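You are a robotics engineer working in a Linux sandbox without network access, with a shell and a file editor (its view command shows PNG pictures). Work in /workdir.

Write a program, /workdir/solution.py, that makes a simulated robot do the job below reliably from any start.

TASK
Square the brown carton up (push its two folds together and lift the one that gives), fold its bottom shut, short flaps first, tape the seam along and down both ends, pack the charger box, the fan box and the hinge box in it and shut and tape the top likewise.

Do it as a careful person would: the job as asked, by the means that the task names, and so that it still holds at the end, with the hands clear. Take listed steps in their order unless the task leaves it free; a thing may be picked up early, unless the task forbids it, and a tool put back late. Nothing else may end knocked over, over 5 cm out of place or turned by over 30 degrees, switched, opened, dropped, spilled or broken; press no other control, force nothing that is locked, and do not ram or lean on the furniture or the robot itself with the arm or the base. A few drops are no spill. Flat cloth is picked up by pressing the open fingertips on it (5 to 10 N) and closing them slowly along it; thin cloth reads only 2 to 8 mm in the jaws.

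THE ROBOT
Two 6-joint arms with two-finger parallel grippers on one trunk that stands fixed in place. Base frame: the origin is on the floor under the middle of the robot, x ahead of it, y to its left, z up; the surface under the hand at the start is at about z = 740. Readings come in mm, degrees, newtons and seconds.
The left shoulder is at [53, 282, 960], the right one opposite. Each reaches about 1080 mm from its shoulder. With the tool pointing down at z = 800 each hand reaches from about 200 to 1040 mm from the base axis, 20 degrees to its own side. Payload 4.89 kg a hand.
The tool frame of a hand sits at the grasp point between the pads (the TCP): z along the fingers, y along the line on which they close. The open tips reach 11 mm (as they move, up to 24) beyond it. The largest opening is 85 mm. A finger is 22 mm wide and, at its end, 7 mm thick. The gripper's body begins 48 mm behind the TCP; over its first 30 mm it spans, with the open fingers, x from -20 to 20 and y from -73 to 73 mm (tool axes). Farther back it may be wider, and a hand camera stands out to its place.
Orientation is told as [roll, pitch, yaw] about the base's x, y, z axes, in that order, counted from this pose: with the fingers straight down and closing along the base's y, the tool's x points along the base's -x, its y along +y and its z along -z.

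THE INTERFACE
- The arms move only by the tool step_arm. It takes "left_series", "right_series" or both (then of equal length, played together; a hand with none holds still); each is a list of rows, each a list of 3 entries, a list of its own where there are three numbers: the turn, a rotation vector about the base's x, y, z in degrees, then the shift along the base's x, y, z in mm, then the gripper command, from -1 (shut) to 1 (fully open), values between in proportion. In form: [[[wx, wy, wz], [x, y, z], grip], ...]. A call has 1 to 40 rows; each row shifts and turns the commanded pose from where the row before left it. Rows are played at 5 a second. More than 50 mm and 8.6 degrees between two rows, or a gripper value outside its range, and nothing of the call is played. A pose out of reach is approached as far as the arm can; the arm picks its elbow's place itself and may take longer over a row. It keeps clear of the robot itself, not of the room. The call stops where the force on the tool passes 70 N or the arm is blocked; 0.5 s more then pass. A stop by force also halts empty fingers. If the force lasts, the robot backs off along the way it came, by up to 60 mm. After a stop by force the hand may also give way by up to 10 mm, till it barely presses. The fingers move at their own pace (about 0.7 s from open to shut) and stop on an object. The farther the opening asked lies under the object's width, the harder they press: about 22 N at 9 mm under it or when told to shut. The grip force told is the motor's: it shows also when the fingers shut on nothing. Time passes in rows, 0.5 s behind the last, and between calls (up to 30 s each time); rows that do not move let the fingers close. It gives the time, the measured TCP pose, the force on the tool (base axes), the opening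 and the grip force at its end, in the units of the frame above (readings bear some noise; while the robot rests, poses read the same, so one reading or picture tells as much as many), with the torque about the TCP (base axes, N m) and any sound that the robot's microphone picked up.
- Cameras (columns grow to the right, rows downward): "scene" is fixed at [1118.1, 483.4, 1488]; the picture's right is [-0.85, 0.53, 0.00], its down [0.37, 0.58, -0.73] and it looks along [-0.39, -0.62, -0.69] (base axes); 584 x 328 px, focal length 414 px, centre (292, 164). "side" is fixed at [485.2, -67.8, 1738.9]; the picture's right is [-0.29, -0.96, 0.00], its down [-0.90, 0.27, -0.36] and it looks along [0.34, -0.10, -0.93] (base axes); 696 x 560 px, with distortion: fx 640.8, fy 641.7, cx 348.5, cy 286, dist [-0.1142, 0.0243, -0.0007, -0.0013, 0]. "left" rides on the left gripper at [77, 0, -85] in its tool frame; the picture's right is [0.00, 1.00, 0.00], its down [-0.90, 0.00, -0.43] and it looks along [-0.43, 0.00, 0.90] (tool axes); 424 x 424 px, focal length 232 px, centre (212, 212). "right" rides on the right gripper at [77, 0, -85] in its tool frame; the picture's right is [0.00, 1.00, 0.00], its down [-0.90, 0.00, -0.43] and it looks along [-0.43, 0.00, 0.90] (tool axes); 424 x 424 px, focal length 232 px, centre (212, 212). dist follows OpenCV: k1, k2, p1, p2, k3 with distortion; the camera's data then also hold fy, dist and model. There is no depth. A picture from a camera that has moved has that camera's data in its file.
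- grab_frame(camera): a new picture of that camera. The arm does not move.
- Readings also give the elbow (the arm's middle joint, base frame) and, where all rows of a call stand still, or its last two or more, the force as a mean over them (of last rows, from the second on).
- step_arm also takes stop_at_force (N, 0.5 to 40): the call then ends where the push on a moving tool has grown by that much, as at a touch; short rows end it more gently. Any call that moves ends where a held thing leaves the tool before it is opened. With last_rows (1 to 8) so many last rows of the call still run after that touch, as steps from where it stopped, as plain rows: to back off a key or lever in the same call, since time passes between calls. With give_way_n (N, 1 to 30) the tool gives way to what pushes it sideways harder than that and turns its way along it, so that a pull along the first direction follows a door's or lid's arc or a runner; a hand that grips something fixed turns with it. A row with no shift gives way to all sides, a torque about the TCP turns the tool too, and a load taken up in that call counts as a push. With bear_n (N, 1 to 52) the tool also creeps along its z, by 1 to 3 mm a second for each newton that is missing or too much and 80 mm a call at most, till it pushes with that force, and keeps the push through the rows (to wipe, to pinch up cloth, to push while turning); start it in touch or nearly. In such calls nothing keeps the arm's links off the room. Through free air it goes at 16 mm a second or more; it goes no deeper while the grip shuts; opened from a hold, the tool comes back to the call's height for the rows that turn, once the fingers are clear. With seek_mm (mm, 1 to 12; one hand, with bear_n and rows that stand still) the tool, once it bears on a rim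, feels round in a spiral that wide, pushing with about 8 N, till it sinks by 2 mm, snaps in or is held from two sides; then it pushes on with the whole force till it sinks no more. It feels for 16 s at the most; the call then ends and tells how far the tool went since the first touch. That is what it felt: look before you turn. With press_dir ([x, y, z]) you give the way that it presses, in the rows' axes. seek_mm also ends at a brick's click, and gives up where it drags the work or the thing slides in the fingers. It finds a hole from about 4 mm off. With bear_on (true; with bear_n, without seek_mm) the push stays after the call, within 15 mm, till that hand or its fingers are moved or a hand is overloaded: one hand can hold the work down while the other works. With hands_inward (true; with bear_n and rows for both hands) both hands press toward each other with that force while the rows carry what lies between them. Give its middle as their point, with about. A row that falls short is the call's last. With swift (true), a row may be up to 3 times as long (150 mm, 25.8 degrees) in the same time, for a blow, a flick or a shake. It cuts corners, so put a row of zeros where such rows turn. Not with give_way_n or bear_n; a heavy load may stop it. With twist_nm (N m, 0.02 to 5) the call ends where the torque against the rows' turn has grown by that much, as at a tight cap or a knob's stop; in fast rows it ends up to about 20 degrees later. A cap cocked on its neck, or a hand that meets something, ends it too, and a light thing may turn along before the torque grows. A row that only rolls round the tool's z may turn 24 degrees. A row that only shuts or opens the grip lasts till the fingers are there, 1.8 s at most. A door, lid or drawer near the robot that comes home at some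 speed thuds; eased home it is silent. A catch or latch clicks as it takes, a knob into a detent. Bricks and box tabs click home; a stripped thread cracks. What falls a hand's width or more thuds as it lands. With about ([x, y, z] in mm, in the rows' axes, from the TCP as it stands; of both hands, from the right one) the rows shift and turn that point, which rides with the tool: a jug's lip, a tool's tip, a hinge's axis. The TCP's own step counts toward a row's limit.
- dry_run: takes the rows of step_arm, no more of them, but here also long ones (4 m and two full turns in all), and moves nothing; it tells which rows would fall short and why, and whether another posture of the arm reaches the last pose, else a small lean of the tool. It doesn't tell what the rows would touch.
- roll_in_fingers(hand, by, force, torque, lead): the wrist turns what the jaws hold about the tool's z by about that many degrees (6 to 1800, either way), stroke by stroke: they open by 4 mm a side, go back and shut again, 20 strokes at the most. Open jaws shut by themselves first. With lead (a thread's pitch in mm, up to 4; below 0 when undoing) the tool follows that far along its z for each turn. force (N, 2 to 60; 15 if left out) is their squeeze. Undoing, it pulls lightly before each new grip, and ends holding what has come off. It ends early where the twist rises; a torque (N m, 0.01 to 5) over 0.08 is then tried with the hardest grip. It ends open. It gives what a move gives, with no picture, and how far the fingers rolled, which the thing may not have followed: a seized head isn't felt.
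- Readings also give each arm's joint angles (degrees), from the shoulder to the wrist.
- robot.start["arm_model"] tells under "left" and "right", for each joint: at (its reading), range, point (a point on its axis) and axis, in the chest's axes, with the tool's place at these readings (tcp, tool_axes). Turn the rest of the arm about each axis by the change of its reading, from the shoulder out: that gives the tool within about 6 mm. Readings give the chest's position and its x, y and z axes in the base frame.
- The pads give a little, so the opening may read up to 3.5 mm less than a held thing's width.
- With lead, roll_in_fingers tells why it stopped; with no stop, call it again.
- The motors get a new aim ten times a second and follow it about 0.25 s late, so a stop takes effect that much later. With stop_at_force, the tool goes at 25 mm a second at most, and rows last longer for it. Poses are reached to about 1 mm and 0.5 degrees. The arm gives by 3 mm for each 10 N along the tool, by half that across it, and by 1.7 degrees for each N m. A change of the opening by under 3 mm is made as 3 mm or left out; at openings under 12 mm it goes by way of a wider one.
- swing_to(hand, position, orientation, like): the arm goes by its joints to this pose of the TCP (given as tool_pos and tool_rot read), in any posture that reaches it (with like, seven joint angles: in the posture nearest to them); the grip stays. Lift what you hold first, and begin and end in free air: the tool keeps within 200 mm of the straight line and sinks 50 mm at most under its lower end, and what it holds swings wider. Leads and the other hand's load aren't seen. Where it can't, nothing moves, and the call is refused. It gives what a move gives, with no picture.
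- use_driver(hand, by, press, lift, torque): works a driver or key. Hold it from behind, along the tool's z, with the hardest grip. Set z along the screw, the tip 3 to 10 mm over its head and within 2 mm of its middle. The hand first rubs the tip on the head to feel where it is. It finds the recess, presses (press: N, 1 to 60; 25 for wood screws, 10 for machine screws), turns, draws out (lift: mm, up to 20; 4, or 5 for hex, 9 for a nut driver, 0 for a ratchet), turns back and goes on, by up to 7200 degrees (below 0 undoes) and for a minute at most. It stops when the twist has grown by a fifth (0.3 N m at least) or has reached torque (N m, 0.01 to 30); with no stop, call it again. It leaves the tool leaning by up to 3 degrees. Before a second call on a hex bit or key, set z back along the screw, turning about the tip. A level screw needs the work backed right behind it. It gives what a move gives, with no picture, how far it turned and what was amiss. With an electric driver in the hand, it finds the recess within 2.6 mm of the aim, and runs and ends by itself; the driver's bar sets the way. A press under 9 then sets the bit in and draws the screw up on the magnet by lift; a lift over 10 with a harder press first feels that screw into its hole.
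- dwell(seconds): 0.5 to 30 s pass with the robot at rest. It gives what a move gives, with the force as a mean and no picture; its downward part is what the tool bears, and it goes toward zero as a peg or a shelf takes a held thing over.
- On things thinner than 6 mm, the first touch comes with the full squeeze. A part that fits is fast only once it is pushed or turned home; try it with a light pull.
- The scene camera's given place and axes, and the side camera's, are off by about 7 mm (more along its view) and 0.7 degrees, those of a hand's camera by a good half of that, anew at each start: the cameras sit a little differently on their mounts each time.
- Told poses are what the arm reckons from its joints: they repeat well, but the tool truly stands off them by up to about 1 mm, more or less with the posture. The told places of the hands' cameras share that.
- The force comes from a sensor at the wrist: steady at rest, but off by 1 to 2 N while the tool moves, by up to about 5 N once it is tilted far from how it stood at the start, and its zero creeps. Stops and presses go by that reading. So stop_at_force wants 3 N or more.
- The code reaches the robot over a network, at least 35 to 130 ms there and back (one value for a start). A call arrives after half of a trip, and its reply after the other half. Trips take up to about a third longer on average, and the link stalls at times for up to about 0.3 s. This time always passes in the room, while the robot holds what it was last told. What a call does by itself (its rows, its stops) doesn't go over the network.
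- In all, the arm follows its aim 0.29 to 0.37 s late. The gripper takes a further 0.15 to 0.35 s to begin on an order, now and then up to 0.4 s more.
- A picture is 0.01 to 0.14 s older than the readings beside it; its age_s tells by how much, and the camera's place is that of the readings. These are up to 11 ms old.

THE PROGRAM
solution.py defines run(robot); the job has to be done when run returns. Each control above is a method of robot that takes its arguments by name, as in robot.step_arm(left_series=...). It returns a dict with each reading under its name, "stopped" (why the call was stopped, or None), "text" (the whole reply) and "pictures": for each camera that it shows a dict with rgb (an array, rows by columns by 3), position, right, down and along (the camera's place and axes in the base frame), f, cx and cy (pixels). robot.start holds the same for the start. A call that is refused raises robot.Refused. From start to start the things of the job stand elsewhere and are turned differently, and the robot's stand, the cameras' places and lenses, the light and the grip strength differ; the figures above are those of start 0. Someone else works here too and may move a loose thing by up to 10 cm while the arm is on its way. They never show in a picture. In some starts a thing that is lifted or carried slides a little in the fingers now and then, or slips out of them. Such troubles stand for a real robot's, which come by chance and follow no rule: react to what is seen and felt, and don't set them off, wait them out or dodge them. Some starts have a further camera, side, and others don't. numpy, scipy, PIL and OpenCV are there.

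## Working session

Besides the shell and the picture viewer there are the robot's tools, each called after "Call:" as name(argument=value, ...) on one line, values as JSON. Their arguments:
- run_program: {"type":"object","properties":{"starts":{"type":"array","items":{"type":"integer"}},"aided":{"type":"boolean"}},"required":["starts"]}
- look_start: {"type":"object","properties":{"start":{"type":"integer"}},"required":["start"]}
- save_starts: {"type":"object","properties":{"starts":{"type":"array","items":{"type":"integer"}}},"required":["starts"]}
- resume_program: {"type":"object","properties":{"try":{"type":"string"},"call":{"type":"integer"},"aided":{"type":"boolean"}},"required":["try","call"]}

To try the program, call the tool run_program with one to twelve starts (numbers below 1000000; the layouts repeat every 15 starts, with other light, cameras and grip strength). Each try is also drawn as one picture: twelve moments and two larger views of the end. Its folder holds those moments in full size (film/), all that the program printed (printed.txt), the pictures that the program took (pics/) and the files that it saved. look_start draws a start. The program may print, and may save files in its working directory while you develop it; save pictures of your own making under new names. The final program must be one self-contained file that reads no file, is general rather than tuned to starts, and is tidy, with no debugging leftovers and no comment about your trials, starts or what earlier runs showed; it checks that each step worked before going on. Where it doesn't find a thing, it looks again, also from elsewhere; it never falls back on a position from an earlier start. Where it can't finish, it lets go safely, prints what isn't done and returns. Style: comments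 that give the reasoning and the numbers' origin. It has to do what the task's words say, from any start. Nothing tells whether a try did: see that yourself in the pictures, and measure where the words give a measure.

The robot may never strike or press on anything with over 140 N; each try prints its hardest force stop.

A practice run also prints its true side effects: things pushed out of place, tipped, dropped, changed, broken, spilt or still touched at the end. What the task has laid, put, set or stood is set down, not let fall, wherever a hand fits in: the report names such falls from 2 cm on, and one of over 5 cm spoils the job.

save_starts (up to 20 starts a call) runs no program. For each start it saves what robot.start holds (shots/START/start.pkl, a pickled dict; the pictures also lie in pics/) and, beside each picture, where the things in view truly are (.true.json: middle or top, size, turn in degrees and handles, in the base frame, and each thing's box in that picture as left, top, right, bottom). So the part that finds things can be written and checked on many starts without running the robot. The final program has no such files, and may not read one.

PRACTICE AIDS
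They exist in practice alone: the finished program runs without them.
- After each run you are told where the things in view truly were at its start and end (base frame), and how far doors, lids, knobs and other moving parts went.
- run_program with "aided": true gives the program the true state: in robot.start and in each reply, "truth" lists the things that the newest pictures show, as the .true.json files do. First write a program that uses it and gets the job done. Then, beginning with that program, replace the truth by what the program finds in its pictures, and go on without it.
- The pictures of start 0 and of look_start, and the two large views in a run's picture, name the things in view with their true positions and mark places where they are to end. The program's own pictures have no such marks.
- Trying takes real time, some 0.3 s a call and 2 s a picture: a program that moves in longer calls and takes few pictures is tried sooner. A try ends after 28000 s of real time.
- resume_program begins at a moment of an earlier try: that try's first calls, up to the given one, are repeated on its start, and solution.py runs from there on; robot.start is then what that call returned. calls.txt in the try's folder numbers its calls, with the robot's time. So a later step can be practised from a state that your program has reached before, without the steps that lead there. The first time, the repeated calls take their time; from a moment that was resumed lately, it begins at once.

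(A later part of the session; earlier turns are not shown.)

Call:
run_program(starts=[30,31,32,33,35,36,37,38,39,40,41,42], aided=true)

```text
start 30: the program ran to its end; ended at 1068 s after 506 calls; force stops 0; side effects: none; picture: runs/052_start30/film.png
truly, at the start (base frame, mm): brown carton middle [795.0, -165.0, 742.0], turned -90.0 degrees; charger box middle [682.0, 46.0, 758.0], turned 109.0 degrees; brown carton inside top [750.0, -165.0, 818.0], turned -90.0 degrees; fan box middle [1026.0, 4.0, 752.0], turned 82.0 degrees; hinge box middle [956.0, 53.0, 753.0], turned -87.0 degrees; brown carton back bottom flap middle [706.0, -315.0, 751.0], turned to 0.0 degrees (shut 90.0, open 0.0); brown carton back wall middle [795.0, -315.0, 751.0], turned to 178.0 degrees (shut 90.0, open 0.0); brown carton front bottom flap middle [706.0, -165.0, 742.0], turned to 0.0 degrees (shut 90.0, open 0.0); brown carton left bottom flap middle [710.0, -130.0, 748.0], turned to 0.0 degrees (shut 90.0, open 0.0); green plug middle [836.0, 160.0, 746.0], turned 1.0 degrees; brown carton back top flap middle [884.0, -315.0, 751.0], turned to 0.0 degrees (shut 90.0, open 0.0); brown carton left wall middle [795.0, -130.0, 748.0], turned to 2.0 degrees (shut 90.0, open 0.0); white plug middle [866.0, 184.0, 746.0], turned 1.0 degrees; red tape gun middle [809.0, -573.0, 769.0], turned 5.0 degrees; red plug middle [894.0, 152.0, 747.0], turned 179.0 degrees; brown carton front top flap middle [884.0, -165.0, 742.0], turned to 0.0 degrees (shut 90.0, open 0.0)
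truly, at the end (base frame, mm): brown carton middle [775.0, -167.0, 792.0], turned -42.0 degrees; brown carton right top flap middle [780.0, -275.0, 839.0], turned to 89.9 degrees (shut 90.0, open 0.0); brown carton right wall middle [809.0, -300.0, 792.0], turned to 88.4 degrees (shut 90.0, open 0.0); brown carton back top flap middle [701.0, -255.0, 843.0], turned to 90.2 degrees (shut 90.0, open 0.0); brown carton front top flap middle [750.0, -195.0, 843.0], turned to 90.2 degrees (shut 90.0, open 0.0); brown carton back wall middle [676.0, -284.0, 792.0], turned to 91.6 degrees (shut 90.0, open 0.0); brown carton left top flap middle [671.0, -175.0, 839.0], turned to 89.9 degrees (shut 90.0, open 0.0); carton leaflet middle [1119.0, -270.0, 873.0], turned -90.0 degrees; red tape gun middle [802.0, -576.0, 769.0], turned 6.0 degrees; brown carton left wall middle [642.0, -150.0, 792.0], turned to 88.4 degrees (shut 90.0, open 0.0); green plug middle [836.0, 160.0, 746.0], turned 1.0 degrees; white plug middle [866.0, 184.0, 746.0], turned 1.0 degrees; red plug middle [894.0, 152.0, 747.0], turned 179.0 degrees; yellow plug middle [926.0, 184.0, 746.0], turned 1.0 degrees
truly, parts that move: brown carton back bottom flap turns from 90 (shut) to 0 (open) degrees: 0 at the start, 0 to 90.4 on the way, 90 at the end; brown carton back wall turns from 90 (shut) to 0 (open) degrees: 178 at the start, 45 to 178 on the way, 91.6 at the end; brown carton front bottom flap turns from 90 (shut) to 0 (open) degrees: 0 at the start, 0 to 90.5 on the way, 90 at the end; brown carton left bottom flap turns from 90 (shut) to 0 (open) degrees: 0 at the start, 0 to 163.9 on the way, 89.7 at the end; brown carton back top flap turns from 90 (shut) to 0 (open) degrees: 0 at the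 start, -0.4 to 90.3 on the way, 90.2 at the end; brown carton left wall turns from 90 (shut) to 0 (open) degrees: 2 at the start, 2 to 135 on the way, 88.4 at the end; brown carton front top flap turns from 90 (shut) to 0 (open) degrees: 0 at the start, 0 to 90.3 on the way, 90.2 at the end; brown carton left top flap turns from 90 (shut) to 0 (open) degrees: 0 at the start, 0 to 94.2 on the way, 89.9 at the end
!! packing the hinge box: the thing has slipped out of the fingers #279 move<travel<look
!! inspect: a pose is out of reach #443 move<shift<rise
!! inspect: a pose is out of reach #462 move<shift<rise
!! inspect: a pose is out of reach #481 move<shift<rise
!! inspect: a pose is out of reach #500 move<shift<rise
FAILED inspect

start 31: the program ran to its end; ended at 1035 s after 473 calls; force stops 0; side effects: none; picture: runs/052_start31/film.png
truly, at the start (base frame, mm): brown carton middle [761.0, -295.0, 742.0], turned -61.0 degrees; charger box middle [675.0, -76.0, 758.0], turned 147.0 degrees; brown carton inside top [722.0, -317.0, 818.0], turned -61.0 degrees; fan box middle [847.0, -52.0, 752.0], turned 57.0 degrees; hinge box middle [996.0, -64.0, 753.0], turned 143.0 degrees; green plug middle [836.0, 60.0, 746.0], turned 1.0 degrees; brown carton left bottom flap middle [670.0, -306.0, 748.0], turned to 0.0 degrees (shut 90.0, open 0.0); brown carton front bottom flap middle [684.0, -338.0, 742.0], turned to 0.0 degrees (shut 90.0, open 0.0); white plug middle [866.0, 84.0, 746.0], turned 1.0 degrees; red plug middle [894.0, 52.0, 747.0], turned 179.0 degrees; brown carton left wall middle [744.0, -264.0, 748.0], turned to 2.0 degrees (shut 90.0, open 0.0); brown carton back bottom flap middle [757.0, -469.0, 751.0], turned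 to 0.0 degrees (shut 90.0, open 0.0); yellow plug middle [926.0, 84.0, 746.0], turned 1.0 degrees; brown carton left top flap middle [818.0, -223.0, 748.0], turned to 0.0 degrees (shut 90.0, open 0.0); blue plug middle [956.0, 52.0, 747.0], turned 1.0 degrees; brown carton front top flap middle [839.0, -252.0, 742.0], turned to 0.0 degrees (shut 90.0, open 0.0)
truly, at the end (base frame, mm): brown carton middle [775.0, -164.0, 792.0], turned -42.0 degrees; brown carton back top flap middle [702.0, -253.0, 843.0], turned to 90.2 degrees (shut 90.0, open 0.0); brown carton back wall middle [676.0, -282.0, 792.0], turned to 91.9 degrees (shut 90.0, open 0.0); brown carton right top flap middle [780.0, -273.0, 839.0], turned to 89.9 degrees (shut 90.0, open 0.0); brown carton left top flap middle [672.0, -173.0, 839.0], turned to 89.9 degrees (shut 90.0, open 0.0); brown carton left wall middle [642.0, -148.0, 792.0], turned to 88.1 degrees (shut 90.0, open 0.0); brown carton right wall middle [809.0, -297.0, 792.0], turned to 88.1 degrees (shut 90.0, open 0.0); green plug middle [836.0, 60.0, 746.0], turned 1.0 degrees; brown carton front top flap middle [750.0, -192.0, 843.0], turned to 90.3 degrees (shut 90.0, open 0.0); white plug middle [866.0, 84.0, 746.0], turned 1.0 degrees; red tape gun middle [806.0, -699.0, 769.0], turned -12.0 degrees; red plug middle [894.0, 52.0, 747.0], turned 179.0 degrees; yellow plug middle [926.0, 84.0, 746.0], turned 1.0 degrees
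truly, parts that move: brown carton left bottom flap turns from 90 (shut) to 0 (open) degrees: 0 at the start, 0 to 149.5 on the way, 89.7 at the end; brown carton front bottom flap turns from 90 (shut) to 0 (open) degrees: 0 at the start, 0 to 90.4 on the way, 90 at the end; brown carton left wall turns from 90 (shut) to 0 (open) degrees: 2 at the start, 2 to 135 on the way, 88.1 at the end; brown carton back bottom flap turns from 90 (shut) to 0 (open) degrees: 0 at the start, 0 to 90.3 on the way, 90 at the end; brown carton left top flap turns from 90 (shut) to 0 (open) degrees: 0 at the start, 0 to 94 on the way, 89.9 at the end; brown carton front top flap turns from 90 (shut) to 0 (open) degrees: 0 at the start, -0.1 to 90.3 on the way, 90.3 at the end; brown carton back wall turns from 90 (shut) to 0 (open) degrees: 178 at the start, 45 to 178 on the way, 91.9 at the end; brown carton back top flap turns from 90 (shut) to 0 (open) degrees: -0 at the start, -0.8 to 90.3 on the way, 90.2 at the end
!! taping the bottom: the thing has slipped out of the fingers #100 move<take_gun<tape
!! inspect: a pose is out of the right hand's reach #440 travel<inspect<<lambda>
!! inspect: a pose is out of the right hand's reach #450 travel<inspect<<lambda>
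!! inspect: a pose is out of the right hand's reach #460 travel<inspect<<lambda>
!! inspect: a pose is out of the right hand's reach #470 travel<inspect<<lambda>
FAILED inspect

start 32: the program ran to its end; ended at 1021 s after 477 calls; force stops 0; side effects: none; picture: runs/052_start32/film.png
truly, at the start (base frame, mm): brown carton middle [795.0, -165.0, 742.0], turned -90.0 degrees; charger box middle [680.0, 5.0, 758.0], turned -7.0 degrees; brown carton inside top [750.0, -165.0, 818.0], turned -90.0 degrees; fan box middle [820.0, 25.0, 752.0], turned 0.0 degrees; hinge box middle [942.0, 69.0, 753.0], turned 162.0 degrees; brown carton back bottom flap middle [706.0, -315.0, 751.0], turned to 0.0 degrees (shut 90.0, open 0.0); brown carton front bottom flap middle [706.0, -165.0, 742.0], turned to 0.0 degrees (shut 90.0, open 0.0); brown carton back wall middle [795.0, -315.0, 751.0], turned to 178.0 degrees (shut 90.0, open 0.0); brown carton left bottom flap middle [710.0, -130.0, 748.0], turned to 0.0 degrees (shut 90.0, open 0.0); brown carton left wall middle [795.0, -130.0, 748.0], turned to 2.0 degrees (shut 90.0, open 0.0); brown carton back top flap middle [884.0, -315.0, 751.0], turned to 0.0 degrees (shut 90.0, open 0.0); green plug middle [836.0, 160.0, 746.0], turned 1.0 degrees; brown carton front top flap middle [884.0, -165.0, 742.0], turned to 0.0 degrees (shut 90.0, open 0.0); brown carton left top flap middle [880.0, -130.0, 748.0], turned to 0.0 degrees (shut 90.0, open 0.0); white plug middle [866.0, 184.0, 746.0], turned 1.0 degrees; red tape gun middle [809.0, -573.0, 769.0], turned 5.0 degrees
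truly, at the end (base frame, mm): brown carton middle [781.0, -160.0, 792.0], turned -43.0 degrees; brown carton back top flap middle [707.0, -248.0, 843.0], turned to 90.2 degrees (shut 90.0, open 0.0); brown carton back wall middle [681.0, -277.0, 792.0], turned to 92.4 degrees (shut 90.0, open 0.0); brown carton right top flap middle [784.0, -269.0, 839.0], turned to 89.9 degrees (shut 90.0, open 0.0); red tape gun middle [806.0, -575.0, 769.0], turned 4.0 degrees; brown carton left top flap middle [678.0, -167.0, 839.0], turned to 89.9 degrees (shut 90.0, open 0.0); brown carton left wall middle [649.0, -142.0, 792.0], turned to 87.6 degrees (shut 90.0, open 0.0); green plug middle [836.0, 160.0, 746.0], turned 1.0 degrees; brown carton right wall middle [813.0, -294.0, 792.0], turned to 87.6 degrees (shut 90.0, open 0.0); brown carton front top flap middle [755.0, -188.0, 843.0], turned to 90.3 degrees (shut 90.0, open 0.0); white plug middle [866.0, 184.0, 746.0], turned 1.0 degrees; red plug middle [894.0, 152.0, 747.0], turned 179.0 degrees; yellow plug middle [926.0, 184.0, 746.0], turned 1.0 degrees
truly, parts that move: brown carton back bottom flap turns from 90 (shut) to 0 (open) degrees: 0 at the start, 0 to 90.5 on the way, 90 at the end; brown carton front bottom flap turns from 90 (shut) to 0 (open) degrees: 0 at the start, 0 to 90.5 on the way, 90 at the end; brown carton back wall turns from 90 (shut) to 0 (open) degrees: 178 at the start, 45 to 178 on the way, 92.4 at the end; brown carton left bottom flap turns from 90 (shut) to 0 (open) degrees: 0 at the start, 0 to 160 on the way, 89.7 at the end; brown carton left wall turns from 90 (shut) to 0 (open) degrees: 2 at the start, 2 to 135 on the way, 87.6 at the end; brown carton back top flap turns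 from 90 (shut) to 0 (open) degrees: 0 at the start, -0.1 to 90.3 on the way, 90.2 at the end; brown carton front top flap turns from 90 (shut) to 0 (open) degrees: 0 at the start, 0 to 90.3 on the way, 90.3 at the end; brown carton left top flap turns from 90 (shut) to 0 (open) degrees: 0 at the start, 0 to 94.4 on the way, 89.9 at the end
!! squaring the carton up: the tube is not square #39 square_up<g
!! squaring the carton up: the tube is not square #64 square_up<g
!! inspect: a pose is out of the right hand's reach #444 travel<inspect<<lambda>
!! inspect: a pose is out of the right hand's reach #454 travel<inspect<<lambda>
!! inspect: a pose is out of the right hand's reach #464 travel<inspect<<lambda>
!! inspect: a pose is out of the right hand's reach #474 travel<inspect<<lambda>
FAILED inspect

start 33: the program ran to its end; ended at 1033 s after 480 calls; force stops 0; side effects: none; picture: runs/052_start33/film.png
truly, at the start (base frame, mm): charger box middle [686.0, 28.0, 758.0], turned -158.0 degrees; brown carton inside top [767.0, -159.0, 818.0], turned -115.0 degrees; fan box middle [855.0, 14.0, 752.0], turned -34.0 degrees; hinge box middle [1001.0, 53.0, 753.0], turned 27.0 degrees; brown carton back bottom flap middle [665.0, -277.0, 751.0], turned to 0.0 degrees (shut 90.0, open 0.0); brown carton right bottom flap middle [654.0, -310.0, 744.0], turned to -0.0 degrees (shut 90.0, open 0.0); brown carton back wall middle [745.0, -314.0, 751.0], turned to 178.0 degrees (shut 90.0, open 0.0); brown carton right wall middle [731.0, -346.0, 744.0], turned to 2.0 degrees (shut 90.0, open 0.0); brown carton front bottom flap middle [727.0, -141.0, 742.0], turned to 0.0 degrees (shut 90.0, open 0.0); brown carton left bottom flap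 middle [745.0, -110.0, 748.0], turned to 0.0 degrees (shut 90.0, open 0.0); brown carton back top flap middle [826.0, -351.0, 751.0], turned to 0.0 degrees (shut 90.0, open 0.0); brown carton right top flap middle [808.0, -381.0, 744.0], turned to -0.0 degrees (shut 90.0, open 0.0); brown carton left wall middle [822.0, -146.0, 748.0], turned to 2.0 degrees (shut 90.0, open 0.0); green plug middle [836.0, 160.0, 746.0], turned 1.0 degrees; brown carton front top flap middle [889.0, -215.0, 742.0], turned to 0.0 degrees (shut 90.0, open 0.0); white plug middle [866.0, 184.0, 746.0], turned 1.0 degrees
truly, at the end (base frame, mm): brown carton middle [774.0, -168.0, 792.0], turned -42.0 degrees; brown carton right top flap middle [778.0, -276.0, 839.0], turned to 89.9 degrees (shut 90.0, open 0.0); brown carton right wall middle [807.0, -301.0, 792.0], turned to 89.0 degrees (shut 90.0, open 0.0); brown carton back top flap middle [698.0, -256.0, 843.0], turned to 90.2 degrees (shut 90.0, open 0.0); brown carton front top flap middle [748.0, -197.0, 843.0], turned to 90.3 degrees (shut 90.0, open 0.0); brown carton back wall middle [673.0, -284.0, 792.0], turned to 91.0 degrees (shut 90.0, open 0.0); brown carton left top flap middle [669.0, -177.0, 839.0], turned to 89.9 degrees (shut 90.0, open 0.0); carton leaflet middle [1086.0, -232.0, 873.0], turned -86.0 degrees; brown carton left wall middle [640.0, -152.0, 792.0], turned to 89.0 degrees (shut 90.0, open 0.0); green plug middle [836.0, 160.0, 746.0], turned 1.0 degrees; red tape gun middle [846.0, -624.0, 769.0], turned 3.0 degrees; white plug middle [866.0, 184.0, 746.0], turned 1.0 degrees; red plug middle [894.0, 152.0, 747.0], turned 179.0 degrees; yellow plug middle [926.0, 184.0, 746.0], turned 1.0 degrees
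truly, parts that move: brown carton back bottom flap turns from 90 (shut) to 0 (open) degrees: 0 at the start, 0 to 90.5 on the way, 90 at the end; brown carton right bottom flap turns from 90 (shut) to 0 (open) degrees: -0 at the start, -0 to 154.9 on the way, 89.7 at the end; brown carton back wall turns from 90 (shut) to 0 (open) degrees: 178 at the start, 45 to 178 on the way, 91 at the end; brown carton right wall turns from 90 (shut) to 0 (open) degrees: 2 at the start, 2 to 135 on the way, 89 at the end; brown carton front bottom flap turns from 90 (shut) to 0 (open) degrees: 0 at the start, 0 to 90.6 on the way, 90 at the end; brown carton left bottom flap turns from 90 (shut) to 0 (open) degrees: 0 at the start, 0 to 162.6 on the way, 89.7 at the end; brown carton back top flap turns from 90 (shut) to 0 (open) degrees: 0 at the start, -0.2 to 90.3 on the way, 90.2 at the end; brown carton right top flap turns from 90 (shut) to 0 (open) degrees: -0 at the start, -0 to 93.2 on the way, 89.9 at the end
!! inspect: a pose is out of reach #417 move<shift<rise
!! inspect: a pose is out of reach #436 move<shift<rise
!! inspect: a pose is out of reach #455 move<shift<rise
!! inspect: a pose is out of reach #474 move<shift<rise
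FAILED inspect

start 35: the program ran to its end; ended at 976 s after 455 calls; force stops 0; side effects: none; picture: runs/052_start35/film.png
truly, at the start (base frame, mm): brown carton middle [845.0, -215.0, 742.0], turned -90.0 degrees; charger box middle [740.0, 2.0, 758.0], turned 54.0 degrees; brown carton inside top [800.0, -215.0, 818.0], turned -90.0 degrees; fan box middle [870.0, 20.0, 752.0], turned 148.0 degrees; hinge box middle [1015.0, -59.0, 753.0], turned 2.0 degrees; brown carton back bottom flap middle [756.0, -365.0, 751.0], turned to 0.0 degrees (shut 90.0, open 0.0); brown carton back wall middle [845.0, -365.0, 751.0], turned to 178.0 degrees (shut 90.0, open 0.0); brown carton front bottom flap middle [756.0, -215.0, 742.0], turned to 0.0 degrees (shut 90.0, open 0.0); brown carton left bottom flap middle [760.0, -180.0, 748.0], turned to 0.0 degrees (shut 90.0, open 0.0); brown carton back top flap middle [934.0, -365.0, 751.0], turned to 0.0 degrees (shut 90.0, open 0.0); brown carton left wall middle [845.0, -180.0, 748.0], turned to 2.0 degrees (shut 90.0, open 0.0); red tape gun middle [859.0, -623.0, 769.0], turned 5.0 degrees; green plug middle [886.0, 110.0, 746.0], turned 1.0 degrees; white plug middle [916.0, 134.0, 746.0], turned 1.0 degrees; brown carton front top flap middle [934.0, -215.0, 742.0], turned to 0.0 degrees (shut 90.0, open 0.0)
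truly, at the end (base frame, mm): brown carton middle [775.0, -124.0, 792.0], turned -42.0 degrees; charger box middle [733.0, -188.0, 765.0], turned -41.0 degrees; fan box middle [732.0, -188.0, 795.0], turned 139.0 degrees; hinge box middle [731.0, -189.0, 820.0], turned -41.0 degrees; brown carton left top flap middle [671.0, -133.0, 840.0], turned to 88.1 degrees (shut 90.0, open 0.0); brown carton left wall middle [642.0, -108.0, 792.0], turned to 88.6 degrees (shut 90.0, open 0.0); brown carton front top flap middle [755.0, -147.0, 866.0], turned to 52.3 degrees (shut 90.0, open 0.0); brown carton back top flap middle [695.0, -218.0, 866.0], turned to 52.3 degrees (shut 90.0, open 0.0); brown carton left bottom flap middle [671.0, -133.0, 745.0], turned to 89.7 degrees (shut 90.0, open 0.0); green plug middle [886.0, 110.0, 746.0], turned 1.0 degrees; white plug middle [916.0, 134.0, 746.0], turned 1.0 degrees; brown carton front bottom flap middle [749.0, -153.0, 742.0], turned to 90.0 degrees (shut 90.0, open 0.0)
truly, parts that move: brown carton back bottom flap turns from 90 (shut) to 0 (open) degrees: 0 at the start, 0 to 90.5 on the way, 90 at the end; brown carton back wall turns from 90 (shut) to 0 (open) degrees: 178 at the start, 45 to 178 on the way, 91.4 at the end; brown carton front bottom flap turns from 90 (shut) to 0 (open) degrees: 0 at the start, 0 to 90.5 on the way, 90 at the end; brown carton left bottom flap turns from 90 (shut) to 0 (open) degrees: 0 at the start, 0 to 159.9 on the way, 89.7 at the end; brown carton back top flap turns from 90 (shut) to 0 (open) degrees: 0 at the start, -0.4 to 90.3 on the way, 52.3 at the end; brown carton left wall turns from 90 (shut) to 0 (open) degrees: 2 at the start, 2 to 135 on the way, 88.6 at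 the end; brown carton front top flap turns from 90 (shut) to 0 (open) degrees: 0 at the start, 0 to 90.3 on the way, 52.3 at the end; brown carton left top flap turns from 90 (shut) to 0 (open) degrees: 0 at the start, 0 to 93.6 on the way, 88.1 at the end
!! taping the top: the thing has slipped out of the fingers #340 move<take_gun<tape
!! taping the top: the tape gun is not to be seen #374 find<close_in<take_gun
!! taping the top: the tape gun does not keep its place #415 close_in<take_gun<tape
!! taping the top: the tape gun is not to be seen #449 find<close_in<take_gun
FAILED taping the top

start 36: the program ran to its end; ended at 1003 s after 475 calls; force stops 0; side effects: none; picture: runs/052_start36/film.png
truly, at the start (base frame, mm): brown carton middle [820.0, -227.0, 742.0], turned -116.0 degrees; charger box middle [820.0, -4.0, 758.0], turned 86.0 degrees; brown carton inside top [780.0, -207.0, 818.0], turned -116.0 degrees; fan box middle [685.0, -36.0, 752.0], turned 35.0 degrees; hinge box middle [938.0, -6.0, 753.0], turned 77.0 degrees; green plug middle [836.0, 160.0, 746.0], turned 1.0 degrees; brown carton back bottom flap middle [673.0, -321.0, 751.0], turned to 0.0 degrees (shut 90.0, open 0.0); white plug middle [866.0, 184.0, 746.0], turned 1.0 degrees; red plug middle [894.0, 152.0, 747.0], turned 179.0 degrees; brown carton back wall middle [753.0, -361.0, 751.0], turned to 178.0 degrees (shut 90.0, open 0.0); yellow plug middle [926.0, 184.0, 746.0], turned 1.0 degrees; brown carton left bottom flap middle [759.0, -158.0, 748.0], turned to 0.0 degrees (shut 90.0, open 0.0); blue plug middle [956.0, 152.0, 747.0], turned 1.0 degrees; brown carton front bottom flap middle [740.0, -187.0, 742.0], turned to 0.0 degrees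 (shut 90.0, open 0.0); brown carton back top flap middle [832.0, -401.0, 751.0], turned to 0.0 degrees (shut 90.0, open 0.0); red tape gun middle [789.0, -579.0, 769.0], turned 7.0 degrees
truly, at the end (base frame, mm): brown carton middle [770.0, -172.0, 792.0], turned -42.0 degrees; brown carton right top flap middle [774.0, -280.0, 839.0], turned to 89.9 degrees (shut 90.0, open 0.0); brown carton back top flap middle [696.0, -260.0, 843.0], turned to 90.2 degrees (shut 90.0, open 0.0); brown carton right wall middle [803.0, -305.0, 792.0], turned to 88.4 degrees (shut 90.0, open 0.0); brown carton front top flap middle [745.0, -200.0, 843.0], turned to 90.3 degrees (shut 90.0, open 0.0); brown carton back wall middle [670.0, -289.0, 792.0], turned to 91.6 degrees (shut 90.0, open 0.0); brown carton left top flap middle [666.0, -180.0, 839.0], turned to 89.9 degrees (shut 90.0, open 0.0); carton leaflet middle [1107.0, -323.0, 873.0], turned -88.0 degrees; red tape gun middle [792.0, -580.0, 769.0], turned 6.0 degrees; brown carton left wall middle [637.0, -155.0, 792.0], turned to 88.4 degrees (shut 90.0, open 0.0); green plug middle [836.0, 160.0, 746.0], turned 1.0 degrees; white plug middle [866.0, 184.0, 746.0], turned 1.0 degrees; red plug middle [894.0, 152.0, 747.0], turned 179.0 degrees; yellow plug middle [926.0, 184.0, 746.0], turned 1.0 degrees
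truly, parts that move: brown carton back bottom flap turns from 90 (shut) to 0 (open) degrees: 0 at the start, 0 to 90.4 on the way, 90 at the end; brown carton back wall turns from 90 (shut) to 0 (open) degrees: 178 at the start, 45 to 178 on the way, 91.6 at the end; brown carton left bottom flap turns from 90 (shut) to 0 (open) degrees: 0 at the start, 0 to 164.9 on the way, 89.7 at the end; brown carton front bottom flap turns from 90 (shut) to 0 (open) degrees: 0 at the start, 0 to 90.6 on the way, 90 at the end; brown carton back top flap turns from 90 (shut) to 0 (open) degrees: 0 at the start, -0.2 to 90.3 on the way, 90.2 at the end; brown carton left wall turns from 90 (shut) to 0 (open) degrees: 2 at the start, 2 to 135 on the way, 88.4 at the end; brown carton left top flap turns from 90 (shut) to 0 (open) degrees: 0 at the start, 0 to 93.5 on the way, 89.9 at the end; brown carton front top flap turns from 90 (shut) to 0 (open) degrees: 0 at the start, 0 to 90.3 on the way, 90.3 at the end
!! inspect: a pose is out of reach #412 move<shift<rise
!! inspect: a pose is out of reach #431 move<shift<rise
!! inspect: a pose is out of reach #450 move<shift<rise
!! inspect: a pose is out of reach #469 move<shift<rise
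FAILED inspect

start 37: the program ran to its end; ended at 1121 s after 534 calls; force stops 0; side effects: none; picture: runs/052_start37/film.png
truly, at the start (base frame, mm): brown carton middle [806.0, -189.0, 742.0], turned -108.0 degrees; charger box middle [704.0, 26.0, 758.0], turned 37.0 degrees; brown carton inside top [764.0, -175.0, 818.0], turned -108.0 degrees; fan box middle [889.0, 37.0, 752.0], turned 124.0 degrees; hinge box middle [1009.0, 36.0, 753.0], turned -74.0 degrees; brown carton back bottom flap middle [675.0, -304.0, 751.0], turned to 0.0 degrees (shut 90.0, open 0.0); brown carton back wall middle [759.0, -332.0, 751.0], turned to 178.0 degrees (shut 90.0, open 0.0); brown carton back top flap middle [844.0, -359.0, 751.0], turned to 0.0 degrees (shut 90.0, open 0.0); brown carton front bottom flap middle [722.0, -162.0, 742.0], turned to 0.0 degrees (shut 90.0, open 0.0); green plug middle [836.0, 160.0, 746.0], turned 1.0 degrees; brown carton left bottom flap middle [736.0, -130.0, 748.0], turned to 0.0 degrees (shut 90.0, open 0.0); white plug middle [866.0, 184.0, 746.0], turned 1.0 degrees; brown carton left wall middle [817.0, -156.0, 748.0], turned to 2.0 degrees (shut 90.0, open 0.0); red plug middle [894.0, 152.0, 747.0], turned 179.0 degrees; brown carton front top flap middle [891.0, -217.0, 742.0], turned to 0.0 degrees (shut 90.0, open 0.0); red tape gun middle [853.0, -604.0, 769.0], turned 16.0 degrees
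truly, at the end (base frame, mm): brown carton middle [780.0, -166.0, 792.0], turned -42.0 degrees; brown carton right top flap middle [785.0, -274.0, 839.0], turned to 89.9 degrees (shut 90.0, open 0.0); brown carton right wall middle [814.0, -299.0, 792.0], turned to 88.7 degrees (shut 90.0, open 0.0); brown carton back top flap middle [706.0, -255.0, 843.0], turned to 90.2 degrees (shut 90.0, open 0.0); brown carton front top flap middle [755.0, -195.0, 843.0], turned to 90.2 degrees (shut 90.0, open 0.0); brown carton back wall middle [681.0, -283.0, 792.0], turned to 91.3 degrees (shut 90.0, open 0.0); brown carton left top flap middle [676.0, -175.0, 839.0], turned to 89.9 degrees (shut 90.0, open 0.0); carton leaflet middle [1116.0, -245.0, 873.0], turned -89.0 degrees; red tape gun middle [854.0, -610.0, 769.0], turned 6.0 degrees; brown carton left wall middle [647.0, -150.0, 792.0], turned to 88.7 degrees (shut 90.0, open 0.0); green plug middle [836.0, 160.0, 746.0], turned 1.0 degrees; white plug middle [866.0, 184.0, 746.0], turned 1.0 degrees; red plug middle [894.0, 152.0, 747.0], turned 179.0 degrees; yellow plug middle [926.0, 184.0, 746.0], turned 1.0 degrees
truly, parts that move: brown carton back bottom flap turns from 90 (shut) to 0 (open) degrees: 0 at the start, 0 to 90.6 on the way, 90 at the end; brown carton back wall turns from 90 (shut) to 0 (open) degrees: 178 at the start, 45 to 178 on the way, 91.3 at the end; brown carton back top flap turns from 90 (shut) to 0 (open) degrees: 0 at the start, -0.3 to 90.3 on the way, 90.2 at the end; brown carton front bottom flap turns from 90 (shut) to 0 (open) degrees: 0 at the start, 0 to 90.4 on the way, 90 at the end; brown carton left bottom flap turns from 90 (shut) to 0 (open) degrees: 0 at the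 start, 0 to 151 on the way, 89.7 at the end; brown carton left wall turns from 90 (shut) to 0 (open) degrees: 2 at the start, 2 to 135 on the way, 88.7 at the end; brown carton front top flap turns from 90 (shut) to 0 (open) degrees: 0 at the start, 0 to 90.3 on the way, 90.2 at the end; brown carton left top flap turns from 90 (shut) to 0 (open) degrees: 0 at the start, 0 to 93.4 on the way, 89.9 at the end
!! packing the charger box: the thing has slipped out of the fingers #214 move<travel<look
!! packing the charger box: the thing has slipped out of the fingers #241 move<take_box<pack
!! inspect: a pose is out of reach #471 move<shift<rise
!! inspect: a pose is out of reach #490 move<shift<rise
!! inspect: a pose is out of reach #509 move<shift<rise
!! inspect: a pose is out of reach #528 move<shift<rise
FAILED inspect

start 38: the program ran to its end; ended at 970 s after 454 calls; force stops 0; side effects: none; picture: runs/052_start38/film.png
truly, at the start (base frame, mm): brown carton middle [805.0, -181.0, 742.0], turned -88.0 degrees; charger box middle [729.0, 41.0, 758.0], turned -157.0 degrees; brown carton inside top [761.0, -183.0, 818.0], turned -88.0 degrees; fan box middle [862.0, 31.0, 752.0], turned 8.0 degrees; hinge box middle [1016.0, 48.0, 753.0], turned -34.0 degrees; brown carton back bottom flap middle [722.0, -335.0, 751.0], turned to 0.0 degrees (shut 90.0, open 0.0); brown carton front bottom flap middle [716.0, -185.0, 742.0], turned to 0.0 degrees (shut 90.0, open 0.0); brown carton left bottom flap middle [719.0, -150.0, 748.0], turned to 0.0 degrees (shut 90.0, open 0.0); brown carton back wall middle [811.0, -331.0, 751.0], turned to 178.0 degrees (shut 90.0, open 0.0); brown carton left wall middle [804.0, -146.0, 748.0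], turned to 2.0 degrees (shut 90.0, open 0.0); brown carton back top flap middle [900.0, -327.0, 751.0], turned to 0.0 degrees (shut 90.0, open 0.0); brown carton front top flap middle [894.0, -178.0, 742.0], turned to 0.0 degrees (shut 90.0, open 0.0); brown carton left top flap middle [889.0, -143.0, 748.0], turned to 0.0 degrees (shut 90.0, open 0.0)
truly, at the end (base frame, mm): brown carton middle [827.0, -162.0, 792.0], turned -42.0 degrees; brown carton back top flap middle [752.0, -250.0, 843.0], turned to 90.2 degrees (shut 90.0, open 0.0); brown carton back wall middle [726.0, -278.0, 792.0], turned to 91.7 degrees (shut 90.0, open 0.0); brown carton left top flap middle [723.0, -170.0, 839.0], turned to 90.0 degrees (shut 90.0, open 0.0); brown carton left wall middle [693.0, -145.0, 792.0], turned to 88.3 degrees (shut 90.0, open 0.0); brown carton right top flap middle [830.0, -270.0, 839.0], turned to 90.0 degrees (shut 90.0, open 0.0); green plug middle [886.0, 160.0, 746.0], turned 1.0 degrees; brown carton right wall middle [859.0, -295.0, 792.0], turned to 88.3 degrees (shut 90.0, open 0.0); brown carton front top flap middle [801.0, -190.0, 843.0], turned to 90.3 degrees (shut 90.0, open 0.0); red tape gun middle [874.0, -622.0, 769.0], turned 6.0 degrees; white plug middle [916.0, 184.0, 746.0], turned 1.0 degrees
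truly, parts that move: brown carton back bottom flap turns from 90 (shut) to 0 (open) degrees: 0 at the start, 0 to 90.5 on the way, 90 at the end; brown carton front bottom flap turns from 90 (shut) to 0 (open) degrees: 0 at the start, 0 to 90.5 on the way, 90 at the end; brown carton left bottom flap turns from 90 (shut) to 0 (open) degrees: 0 at the start, 0 to 159.3 on the way, 89.7 at the end; brown carton back wall turns from 90 (shut) to 0 (open) degrees: 178 at the start, 45 to 178 on the way, 91.7 at the end; brown carton left wall turns from 90 (shut) to 0 (open) degrees: 2 at the start, 2 to 135 on the way, 88.3 at the end; brown carton back top flap turns from 90 (shut) to 0 (open) degrees: 0 at the start, -0.5 to 90.3 on the way, 90.2 at the end; brown carton front top flap turns from 90 (shut) to 0 (open) degrees: 0 at the start, 0 to 90.3 on the way, 90.3 at the end; brown carton left top flap turns from 90 (shut) to 0 (open) degrees: 0 at the start, 0 to 93.4 on the way, 90 at the end
!! inspect: a pose is out of the right hand's reach #421 travel<inspect<<lambda>
!! inspect: a pose is out of the right hand's reach #431 travel<inspect<<lambda>
!! inspect: a pose is out of the right hand's reach #441 travel<inspect<<lambda>
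!! inspect: a pose is out of the right hand's reach #451 travel<inspect<<lambda>
FAILED inspect

start 39: the program ran to its end; ended at 1003 s after 451 calls; force stops 0; side effects: none; picture: runs/052_start39/film.png
truly, at the start (base frame, mm): brown carton middle [845.0, -165.0, 742.0], turned -90.0 degrees; charger box middle [689.0, 61.0, 758.0], turned -96.0 degrees; brown carton inside top [800.0, -165.0, 818.0], turned -90.0 degrees; fan box middle [776.0, 18.0, 752.0], turned -93.0 degrees; hinge box middle [957.0, 44.0, 753.0], turned 134.0 degrees; green plug middle [886.0, 160.0, 746.0], turned 1.0 degrees; brown carton back bottom flap middle [756.0, -315.0, 751.0], turned to 0.0 degrees (shut 90.0, open 0.0); white plug middle [916.0, 184.0, 746.0], turned 1.0 degrees; red plug middle [944.0, 152.0, 747.0], turned 179.0 degrees; brown carton front bottom flap middle [756.0, -165.0, 742.0], turned to 0.0 degrees (shut 90.0, open 0.0); brown carton back wall middle [845.0, -315.0, 751.0], turned to 178.0 degrees (shut 90.0, open 0.0); yellow plug middle [976.0, 184.0, 746.0], turned 1.0 degrees; brown carton right wall middle [845.0, -350.0, 744.0], turned to 2.0 degrees (shut 90.0, open 0.0); brown carton left bottom flap middle [760.0, -130.0, 748.0], turned to 0.0 degrees (shut 90.0, open 0.0)
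truly, at the end (base frame, mm): brown carton middle [819.0, -163.0, 792.0], turned -42.0 degrees; brown carton right top flap middle [823.0, -271.0, 839.0], turned to 89.8 degrees (shut 90.0, open 0.0); brown carton back top flap middle [744.0, -252.0, 843.0], turned to 90.1 degrees (shut 90.0, open 0.0); brown carton right wall middle [852.0, -296.0, 792.0], turned to 88.6 degrees (shut 90.0, open 0.0); brown carton front top flap middle [793.0, -192.0, 843.0], turned to 90.1 degrees (shut 90.0, open 0.0); brown carton back wall middle [719.0, -280.0, 792.0], turned to 91.4 degrees (shut 90.0, open 0.0); brown carton left top flap middle [715.0, -172.0, 839.0], turned to 89.8 degrees (shut 90.0, open 0.0); red tape gun middle [862.0, -573.0, 769.0], turned 5.0 degrees; brown carton left wall middle [685.0, -147.0, 792.0], turned to 88.6 degrees (shut 90.0, open 0.0); carton leaflet middle [1169.0, -270.0, 873.0], turned -90.0 degrees; green plug middle [886.0, 160.0, 746.0], turned 1.0 degrees; white plug middle [916.0, 184.0, 746.0], turned 1.0 degrees
truly, parts that move: brown carton back bottom flap turns from 90 (shut) to 0 (open) degrees: 0 at the start, 0 to 90.5 on the way, 90 at the end; brown carton front bottom flap turns from 90 (shut) to 0 (open) degrees: 0 at the start, 0 to 90.5 on the way, 90 at the end; brown carton back wall turns from 90 (shut) to 0 (open) degrees: 178 at the start, 45 to 178 on the way, 91.4 at the end; brown carton right wall turns from 90 (shut) to 0 (open) degrees: 2 at the start, 2 to 135 on the way, 88.6 at the end; brown carton left bottom flap turns from 90 (shut) to 0 (open) degrees: 0 at the start, 0 to 156.1 on the way, 89.7 at the end; brown carton left wall turns from 90 (shut) to 0 (open) degrees: 2 at the start,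 2 to 135 on the way, 88.6 at the end; brown carton left top flap turns from 90 (shut) to 0 (open) degrees: 0 at the start, 0 to 93.7 on the way, 89.8 at the end; brown carton back top flap turns from 90 (shut) to 0 (open) degrees: 0 at the start, 0 to 90.3 on the way, 90.1 at the end
!! taping the bottom: the thing has slipped out of the fingers #159 move<travel<put_gun_back
!! inspect: a pose is out of reach #433 move<shift<rise
DONE

start 40: the program ran to its end; ended at 1046 s after 474 calls; force stops 0; side effects: none; picture: runs/052_start40/film.png
truly, at the start (base frame, mm): brown carton middle [790.0, -234.0, 742.0], turned -75.0 degrees; charger box middle [712.0, -14.0, 758.0], turned -91.0 degrees; brown carton inside top [747.0, -246.0, 818.0], turned -75.0 degrees; fan box middle [803.0, -52.0, 752.0], turned 168.0 degrees; hinge box middle [951.0, -35.0, 753.0], turned 127.0 degrees; brown carton back bottom flap middle [743.0, -402.0, 751.0], turned to 0.0 degrees (shut 90.0, open 0.0); brown carton front bottom flap middle [704.0, -257.0, 742.0], turned to 0.0 degrees (shut 90.0, open 0.0); brown carton left bottom flap middle [699.0, -222.0, 748.0], turned to 0.0 degrees (shut 90.0, open 0.0); brown carton back wall middle [829.0, -379.0, 751.0], turned to 178.0 degrees (shut 90.0, open 0.0); brown carton left wall middle [781.0, -200.0, 748.0], turned to 2.0 degrees (shut 90.0, open 0.0); brown carton back top flap middle [914.0, -356.0, 751.0], turned to 0.0 degrees (shut 90.0, open 0.0); green plug middle [886.0, 110.0, 746.0], turned 1.0 degrees; brown carton front top flap middle [876.0, -211.0, 742.0], turned to 0.0 degrees (shut 90.0, open 0.0); brown carton left top flap middle [863.0, -178.0, 748.0], turned to 0.0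 degrees (shut 90.0, open 0.0); white plug middle [916.0, 134.0, 746.0], turned 1.0 degrees; red plug middle [944.0, 102.0, 747.0], turned 179.0 degrees
truly, at the end (base frame, mm): brown carton middle [819.0, -168.0, 792.0], turned -42.0 degrees; brown carton right top flap middle [822.0, -276.0, 839.0], turned to 89.9 degrees (shut 90.0, open 0.0); brown carton back top flap middle [743.0, -255.0, 843.0], turned to 90.2 degrees (shut 90.0, open 0.0); brown carton right wall middle [851.0, -301.0, 792.0], turned to 89.2 degrees (shut 90.0, open 0.0); brown carton front top flap middle [794.0, -196.0, 843.0], turned to 90.3 degrees (shut 90.0, open 0.0); brown carton back wall middle [717.0, -283.0, 792.0], turned to 90.8 degrees (shut 90.0, open 0.0); brown carton left top flap middle [714.0, -176.0, 839.0], turned to 89.9 degrees (shut 90.0, open 0.0); carton leaflet middle [1159.0, -323.0, 873.0], turned -88.0 degrees; brown carton left wall middle [686.0, -150.0, 792.0], turned to 89.2 degrees (shut 90.0, open 0.0); green plug middle [886.0, 110.0, 746.0], turned 1.0 degrees; red tape gun middle [941.0, -649.0, 769.0], turned -8.0 degrees; white plug middle [916.0, 134.0, 746.0], turned 1.0 degrees
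truly, parts that move: brown carton back bottom flap turns from 90 (shut) to 0 (open) degrees: 0 at the start, 0 to 90.5 on the way, 90 at the end; brown carton front bottom flap turns from 90 (shut) to 0 (open) degrees: 0 at the start, 0 to 90.6 on the way, 90 at the end; brown carton left bottom flap turns from 90 (shut) to 0 (open) degrees: 0 at the start, 0 to 161.8 on the way, 89.7 at the end; brown carton back wall turns from 90 (shut) to 0 (open) degrees: 178 at the start, 45 to 178 on the way, 90.8 at the end; brown carton left wall turns from 90 (shut) to 0 (open) degrees: 2 at the start, 2 to 135 on the way, 89.2 at the end; brown carton back top flap turns from 90 (shut) to 0 (open) degrees: 0 at the start, -0.4 to 90.3 on the way, 90.2 at the end; brown carton front top flap turns from 90 (shut) to 0 (open) degrees: 0 at the start, 0 to 90.3 on the way, 90.3 at the end; brown carton left top flap turns from 90 (shut) to 0 (open) degrees: 0 at the start, 0 to 93.2 on the way, 89.9 at the end
!! inspect: a pose is out of reach #414 move<shift<rise
!! inspect: a pose is out of reach #432 move<shift<rise
!! inspect: a pose is out of reach #450 move<shift<rise
!! inspect: a pose is out of reach #468 move<shift<rise
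FAILED inspect

start 41: the program ran to its end; ended at 966 s after 448 calls; force stops 0; side effects: none; picture: runs/052_start41/film.png
truly, at the start (base frame, mm): brown carton middle [809.0, -188.0, 742.0], turned -88.0 degrees; charger box middle [682.0, 26.0, 758.0], turned 126.0 degrees; brown carton inside top [764.0, -190.0, 818.0], turned -88.0 degrees; fan box middle [853.0, 1.0, 752.0], turned 25.0 degrees; hinge box middle [982.0, 36.0, 753.0], turned -48.0 degrees; brown carton back bottom flap middle [727.0, -342.0, 751.0], turned to 0.0 degrees (shut 90.0, open 0.0); brown carton back wall middle [816.0, -338.0, 751.0], turned to 178.0 degrees (shut 90.0, open 0.0); brown carton front bottom flap middle [720.0, -192.0, 742.0], turned to 0.0 degrees (shut 90.0, open 0.0); brown carton left bottom flap middle [723.0, -157.0, 748.0], turned to 0.0 degrees (shut 90.0, open 0.0); red tape gun middle [804.0, -622.0, 769.0], turned -10.0 degrees; green plug middle [836.0, 160.0, 746.0], turned 1.0 degrees; brown carton back top flap middle [904.0, -334.0, 751.0], turned to 0.0 degrees (shut 90.0, open 0.0)
truly, at the end (base frame, mm): brown carton middle [776.0, -168.0, 792.0], turned -42.0 degrees; brown carton back top flap middle [701.0, -257.0, 843.0], turned to 90.2 degrees (shut 90.0, open 0.0); brown carton back wall middle [676.0, -285.0, 792.0], turned to 91.5 degrees (shut 90.0, open 0.0); brown carton right top flap middle [780.0, -277.0, 839.0], turned to 89.9 degrees (shut 90.0, open 0.0); brown carton left top flap middle [671.0, -177.0, 839.0], turned to 89.9 degrees (shut 90.0, open 0.0); brown carton left wall middle [642.0, -152.0, 792.0], turned to 88.5 degrees (shut 90.0, open 0.0); red tape gun middle [806.0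, -623.0, 769.0], turned -10.0 degrees; green plug middle [836.0, 160.0, 746.0], turned 1.0 degrees; brown carton right wall middle [809.0, -302.0, 792.0], turned to 88.5 degrees (shut 90.0, open 0.0); brown carton front top flap middle [750.0, -197.0, 843.0], turned to 90.2 degrees (shut 90.0, open 0.0); white plug middle [866.0, 184.0, 746.0], turned 1.0 degrees; red plug middle [894.0, 152.0, 747.0], turned 179.0 degrees; yellow plug middle [926.0, 184.0, 746.0], turned 1.0 degrees
truly, parts that move: brown carton back bottom flap turns from 90 (shut) to 0 (open) degrees: 0 at the start, 0 to 90.5 on the way, 90 at the end; brown carton back wall turns from 90 (shut) to 0 (open) degrees: 178 at the start, 45 to 178 on the way, 91.5 at the end; brown carton front bottom flap turns from 90 (shut) to 0 (open) degrees: 0 at the start, 0 to 90.6 on the way, 90 at the end; brown carton left bottom flap turns from 90 (shut) to 0 (open) degrees: 0 at the start, 0 to 165.2 on the way, 89.7 at the end; brown carton back top flap turns from 90 (shut) to 0 (open) degrees: 0 at the start, -0.4 to 90.3 on the way, 90.2 at the end; brown carton left wall turns from 90 (shut) to 0 (open) degrees: 2 at the start, 2 to 135 on the way, 88.5 at the end; brown carton left top flap turns from 90 (shut) to 0 (open) degrees: 0 at the start, 0 to 93.6 on the way, 89.9 at the end; brown carton front top flap turns from 90 (shut) to 0 (open) degrees: 0 at the start, 0 to 90.3 on the way, 90.2 at the end
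!! inspect: a pose is out of the right hand's reach #415 travel<inspect<<lambda>
!! inspect: a pose is out of the right hand's reach #425 travel<inspect<<lambda>
!! inspect: a pose is out of the right hand's reach #435 travel<inspect<<lambda>
!! inspect: a pose is out of the right hand's reach #445 travel<inspect<<lambda>
FAILED inspect

start 42: the program ran to its end; ended at 949 s after 437 calls; force stops 0; side effects: none; picture: runs/052_start42/film.png
truly, at the start (base frame, mm): brown carton middle [815.0, -164.0, 742.0], turned -87.0 degrees; charger box middle [663.0, 12.0, 758.0], turned 98.0 degrees; brown carton inside top [770.0, -166.0, 818.0], turned -87.0 degrees; fan box middle [776.0, 17.0, 752.0], turned 101.0 degrees; hinge box middle [955.0, 66.0, 753.0], turned -172.0 degrees; brown carton back bottom flap middle [733.0, -318.0, 751.0], turned to 0.0 degrees (shut 90.0, open 0.0); brown carton back wall middle [822.0, -314.0, 751.0], turned to 178.0 degrees (shut 90.0, open 0.0); green plug middle [836.0, 160.0, 746.0], turned 1.0 degrees; white plug middle [866.0, 184.0, 746.0], turned 1.0 degrees; brown carton front bottom flap middle [726.0, -168.0, 742.0], turned to 0.0 degrees (shut 90.0, open 0.0); brown carton back top flap middle [911.0, -309.0, 751.0], turned to 0.0 degrees (shut 90.0, open 0.0); red tape gun middle [833.0, -561.0, 769.0], turned 3.0 degrees; red plug middle [894.0, 152.0, 747.0], turned 179.0 degrees; brown carton left bottom flap middle [728.0, -133.0, 748.0], turned to 0.0 degrees (shut 90.0, open 0.0); yellow plug middle [926.0, 184.0, 746.0], turned 1.0 degrees; brown carton left wall middle [813.0, -129.0, 748.0], turned to 2.0 degrees (shut 90.0, open 0.0)
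truly, at the end (base frame, mm): brown carton middle [780.0, -163.0, 792.0], turned -42.0 degrees; brown carton back top flap middle [705.0, -251.0, 843.0], turned to 90.2 degrees (shut 90.0, open 0.0); brown carton back wall middle [679.0, -279.0, 792.0], turned to 91.3 degrees (shut 90.0, open 0.0); brown carton right top flap middle [784.0, -271.0, 839.0], turned to 89.9 degrees (shut 90.0, open 0.0); brown carton left top flap middle [675.0, -171.0, 839.0], turned to 89.9 degrees (shut 90.0, open 0.0); brown carton left wall middle [646.0, -146.0, 792.0], turned to 88.7 degrees (shut 90.0, open 0.0); green plug middle [836.0, 160.0, 746.0], turned 1.0 degrees; red tape gun middle [833.0, -561.0, 769.0], turned 3.0 degrees; brown carton right wall middle [812.0, -296.0, 792.0], turned to 88.7 degrees (shut 90.0, open 0.0); brown carton front top flap middle [754.0, -192.0, 843.0], turned to 90.3 degrees (shut 90.0, open 0.0); white plug middle [866.0, 184.0, 746.0], turned 1.0 degrees; red plug middle [894.0, 152.0, 747.0], turned 179.0 degrees; yellow plug middle [926.0, 184.0, 746.0], turned 1.0 degrees
truly, parts that move: brown carton back bottom flap turns from 90 (shut) to 0 (open) degrees: 0 at the start, 0 to 90.5 on the way, 90 at the end; brown carton back wall turns from 90 (shut) to 0 (open) degrees: 178 at the start, 45 to 178 on the way, 91.3 at the end; brown carton front bottom flap turns from 90 (shut) to 0 (open) degrees: 0 at the start, 0 to 90.6 on the way, 90 at the end; brown carton back top flap turns from 90 (shut) to 0 (open) degrees: 0 at the start, -0.4 to 90.3 on the way, 90.2 at the end; brown carton left bottom flap turns from 90 (shut) to 0 (open) degrees: 0 at the start, 0 to 161.2 on the way, 89.7 at the end; brown carton left wall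 turns from 90 (shut) to 0 (open) degrees: 2 at the start, 2 to 135 on the way, 88.7 at the end; brown carton left top flap turns from 90 (shut) to 0 (open) degrees: 0 at the start, 0 to 93.4 on the way, 89.9 at the end; brown carton front top flap turns from 90 (shut) to 0 (open) degrees: 0 at the start, -0.1 to 90.3 on the way, 90.3 at the end
!! inspect: a pose is out of the right hand's reach #404 travel<inspect<<lambda>
!! inspect: a pose is out of the right hand's reach #414 travel<inspect<<lambda>
!! inspect: a pose is out of the right hand's reach #424 travel<inspect<<lambda>
!! inspect: a pose is out of the right hand's reach #434 travel<inspect<<lambda>
FAILED inspect
```

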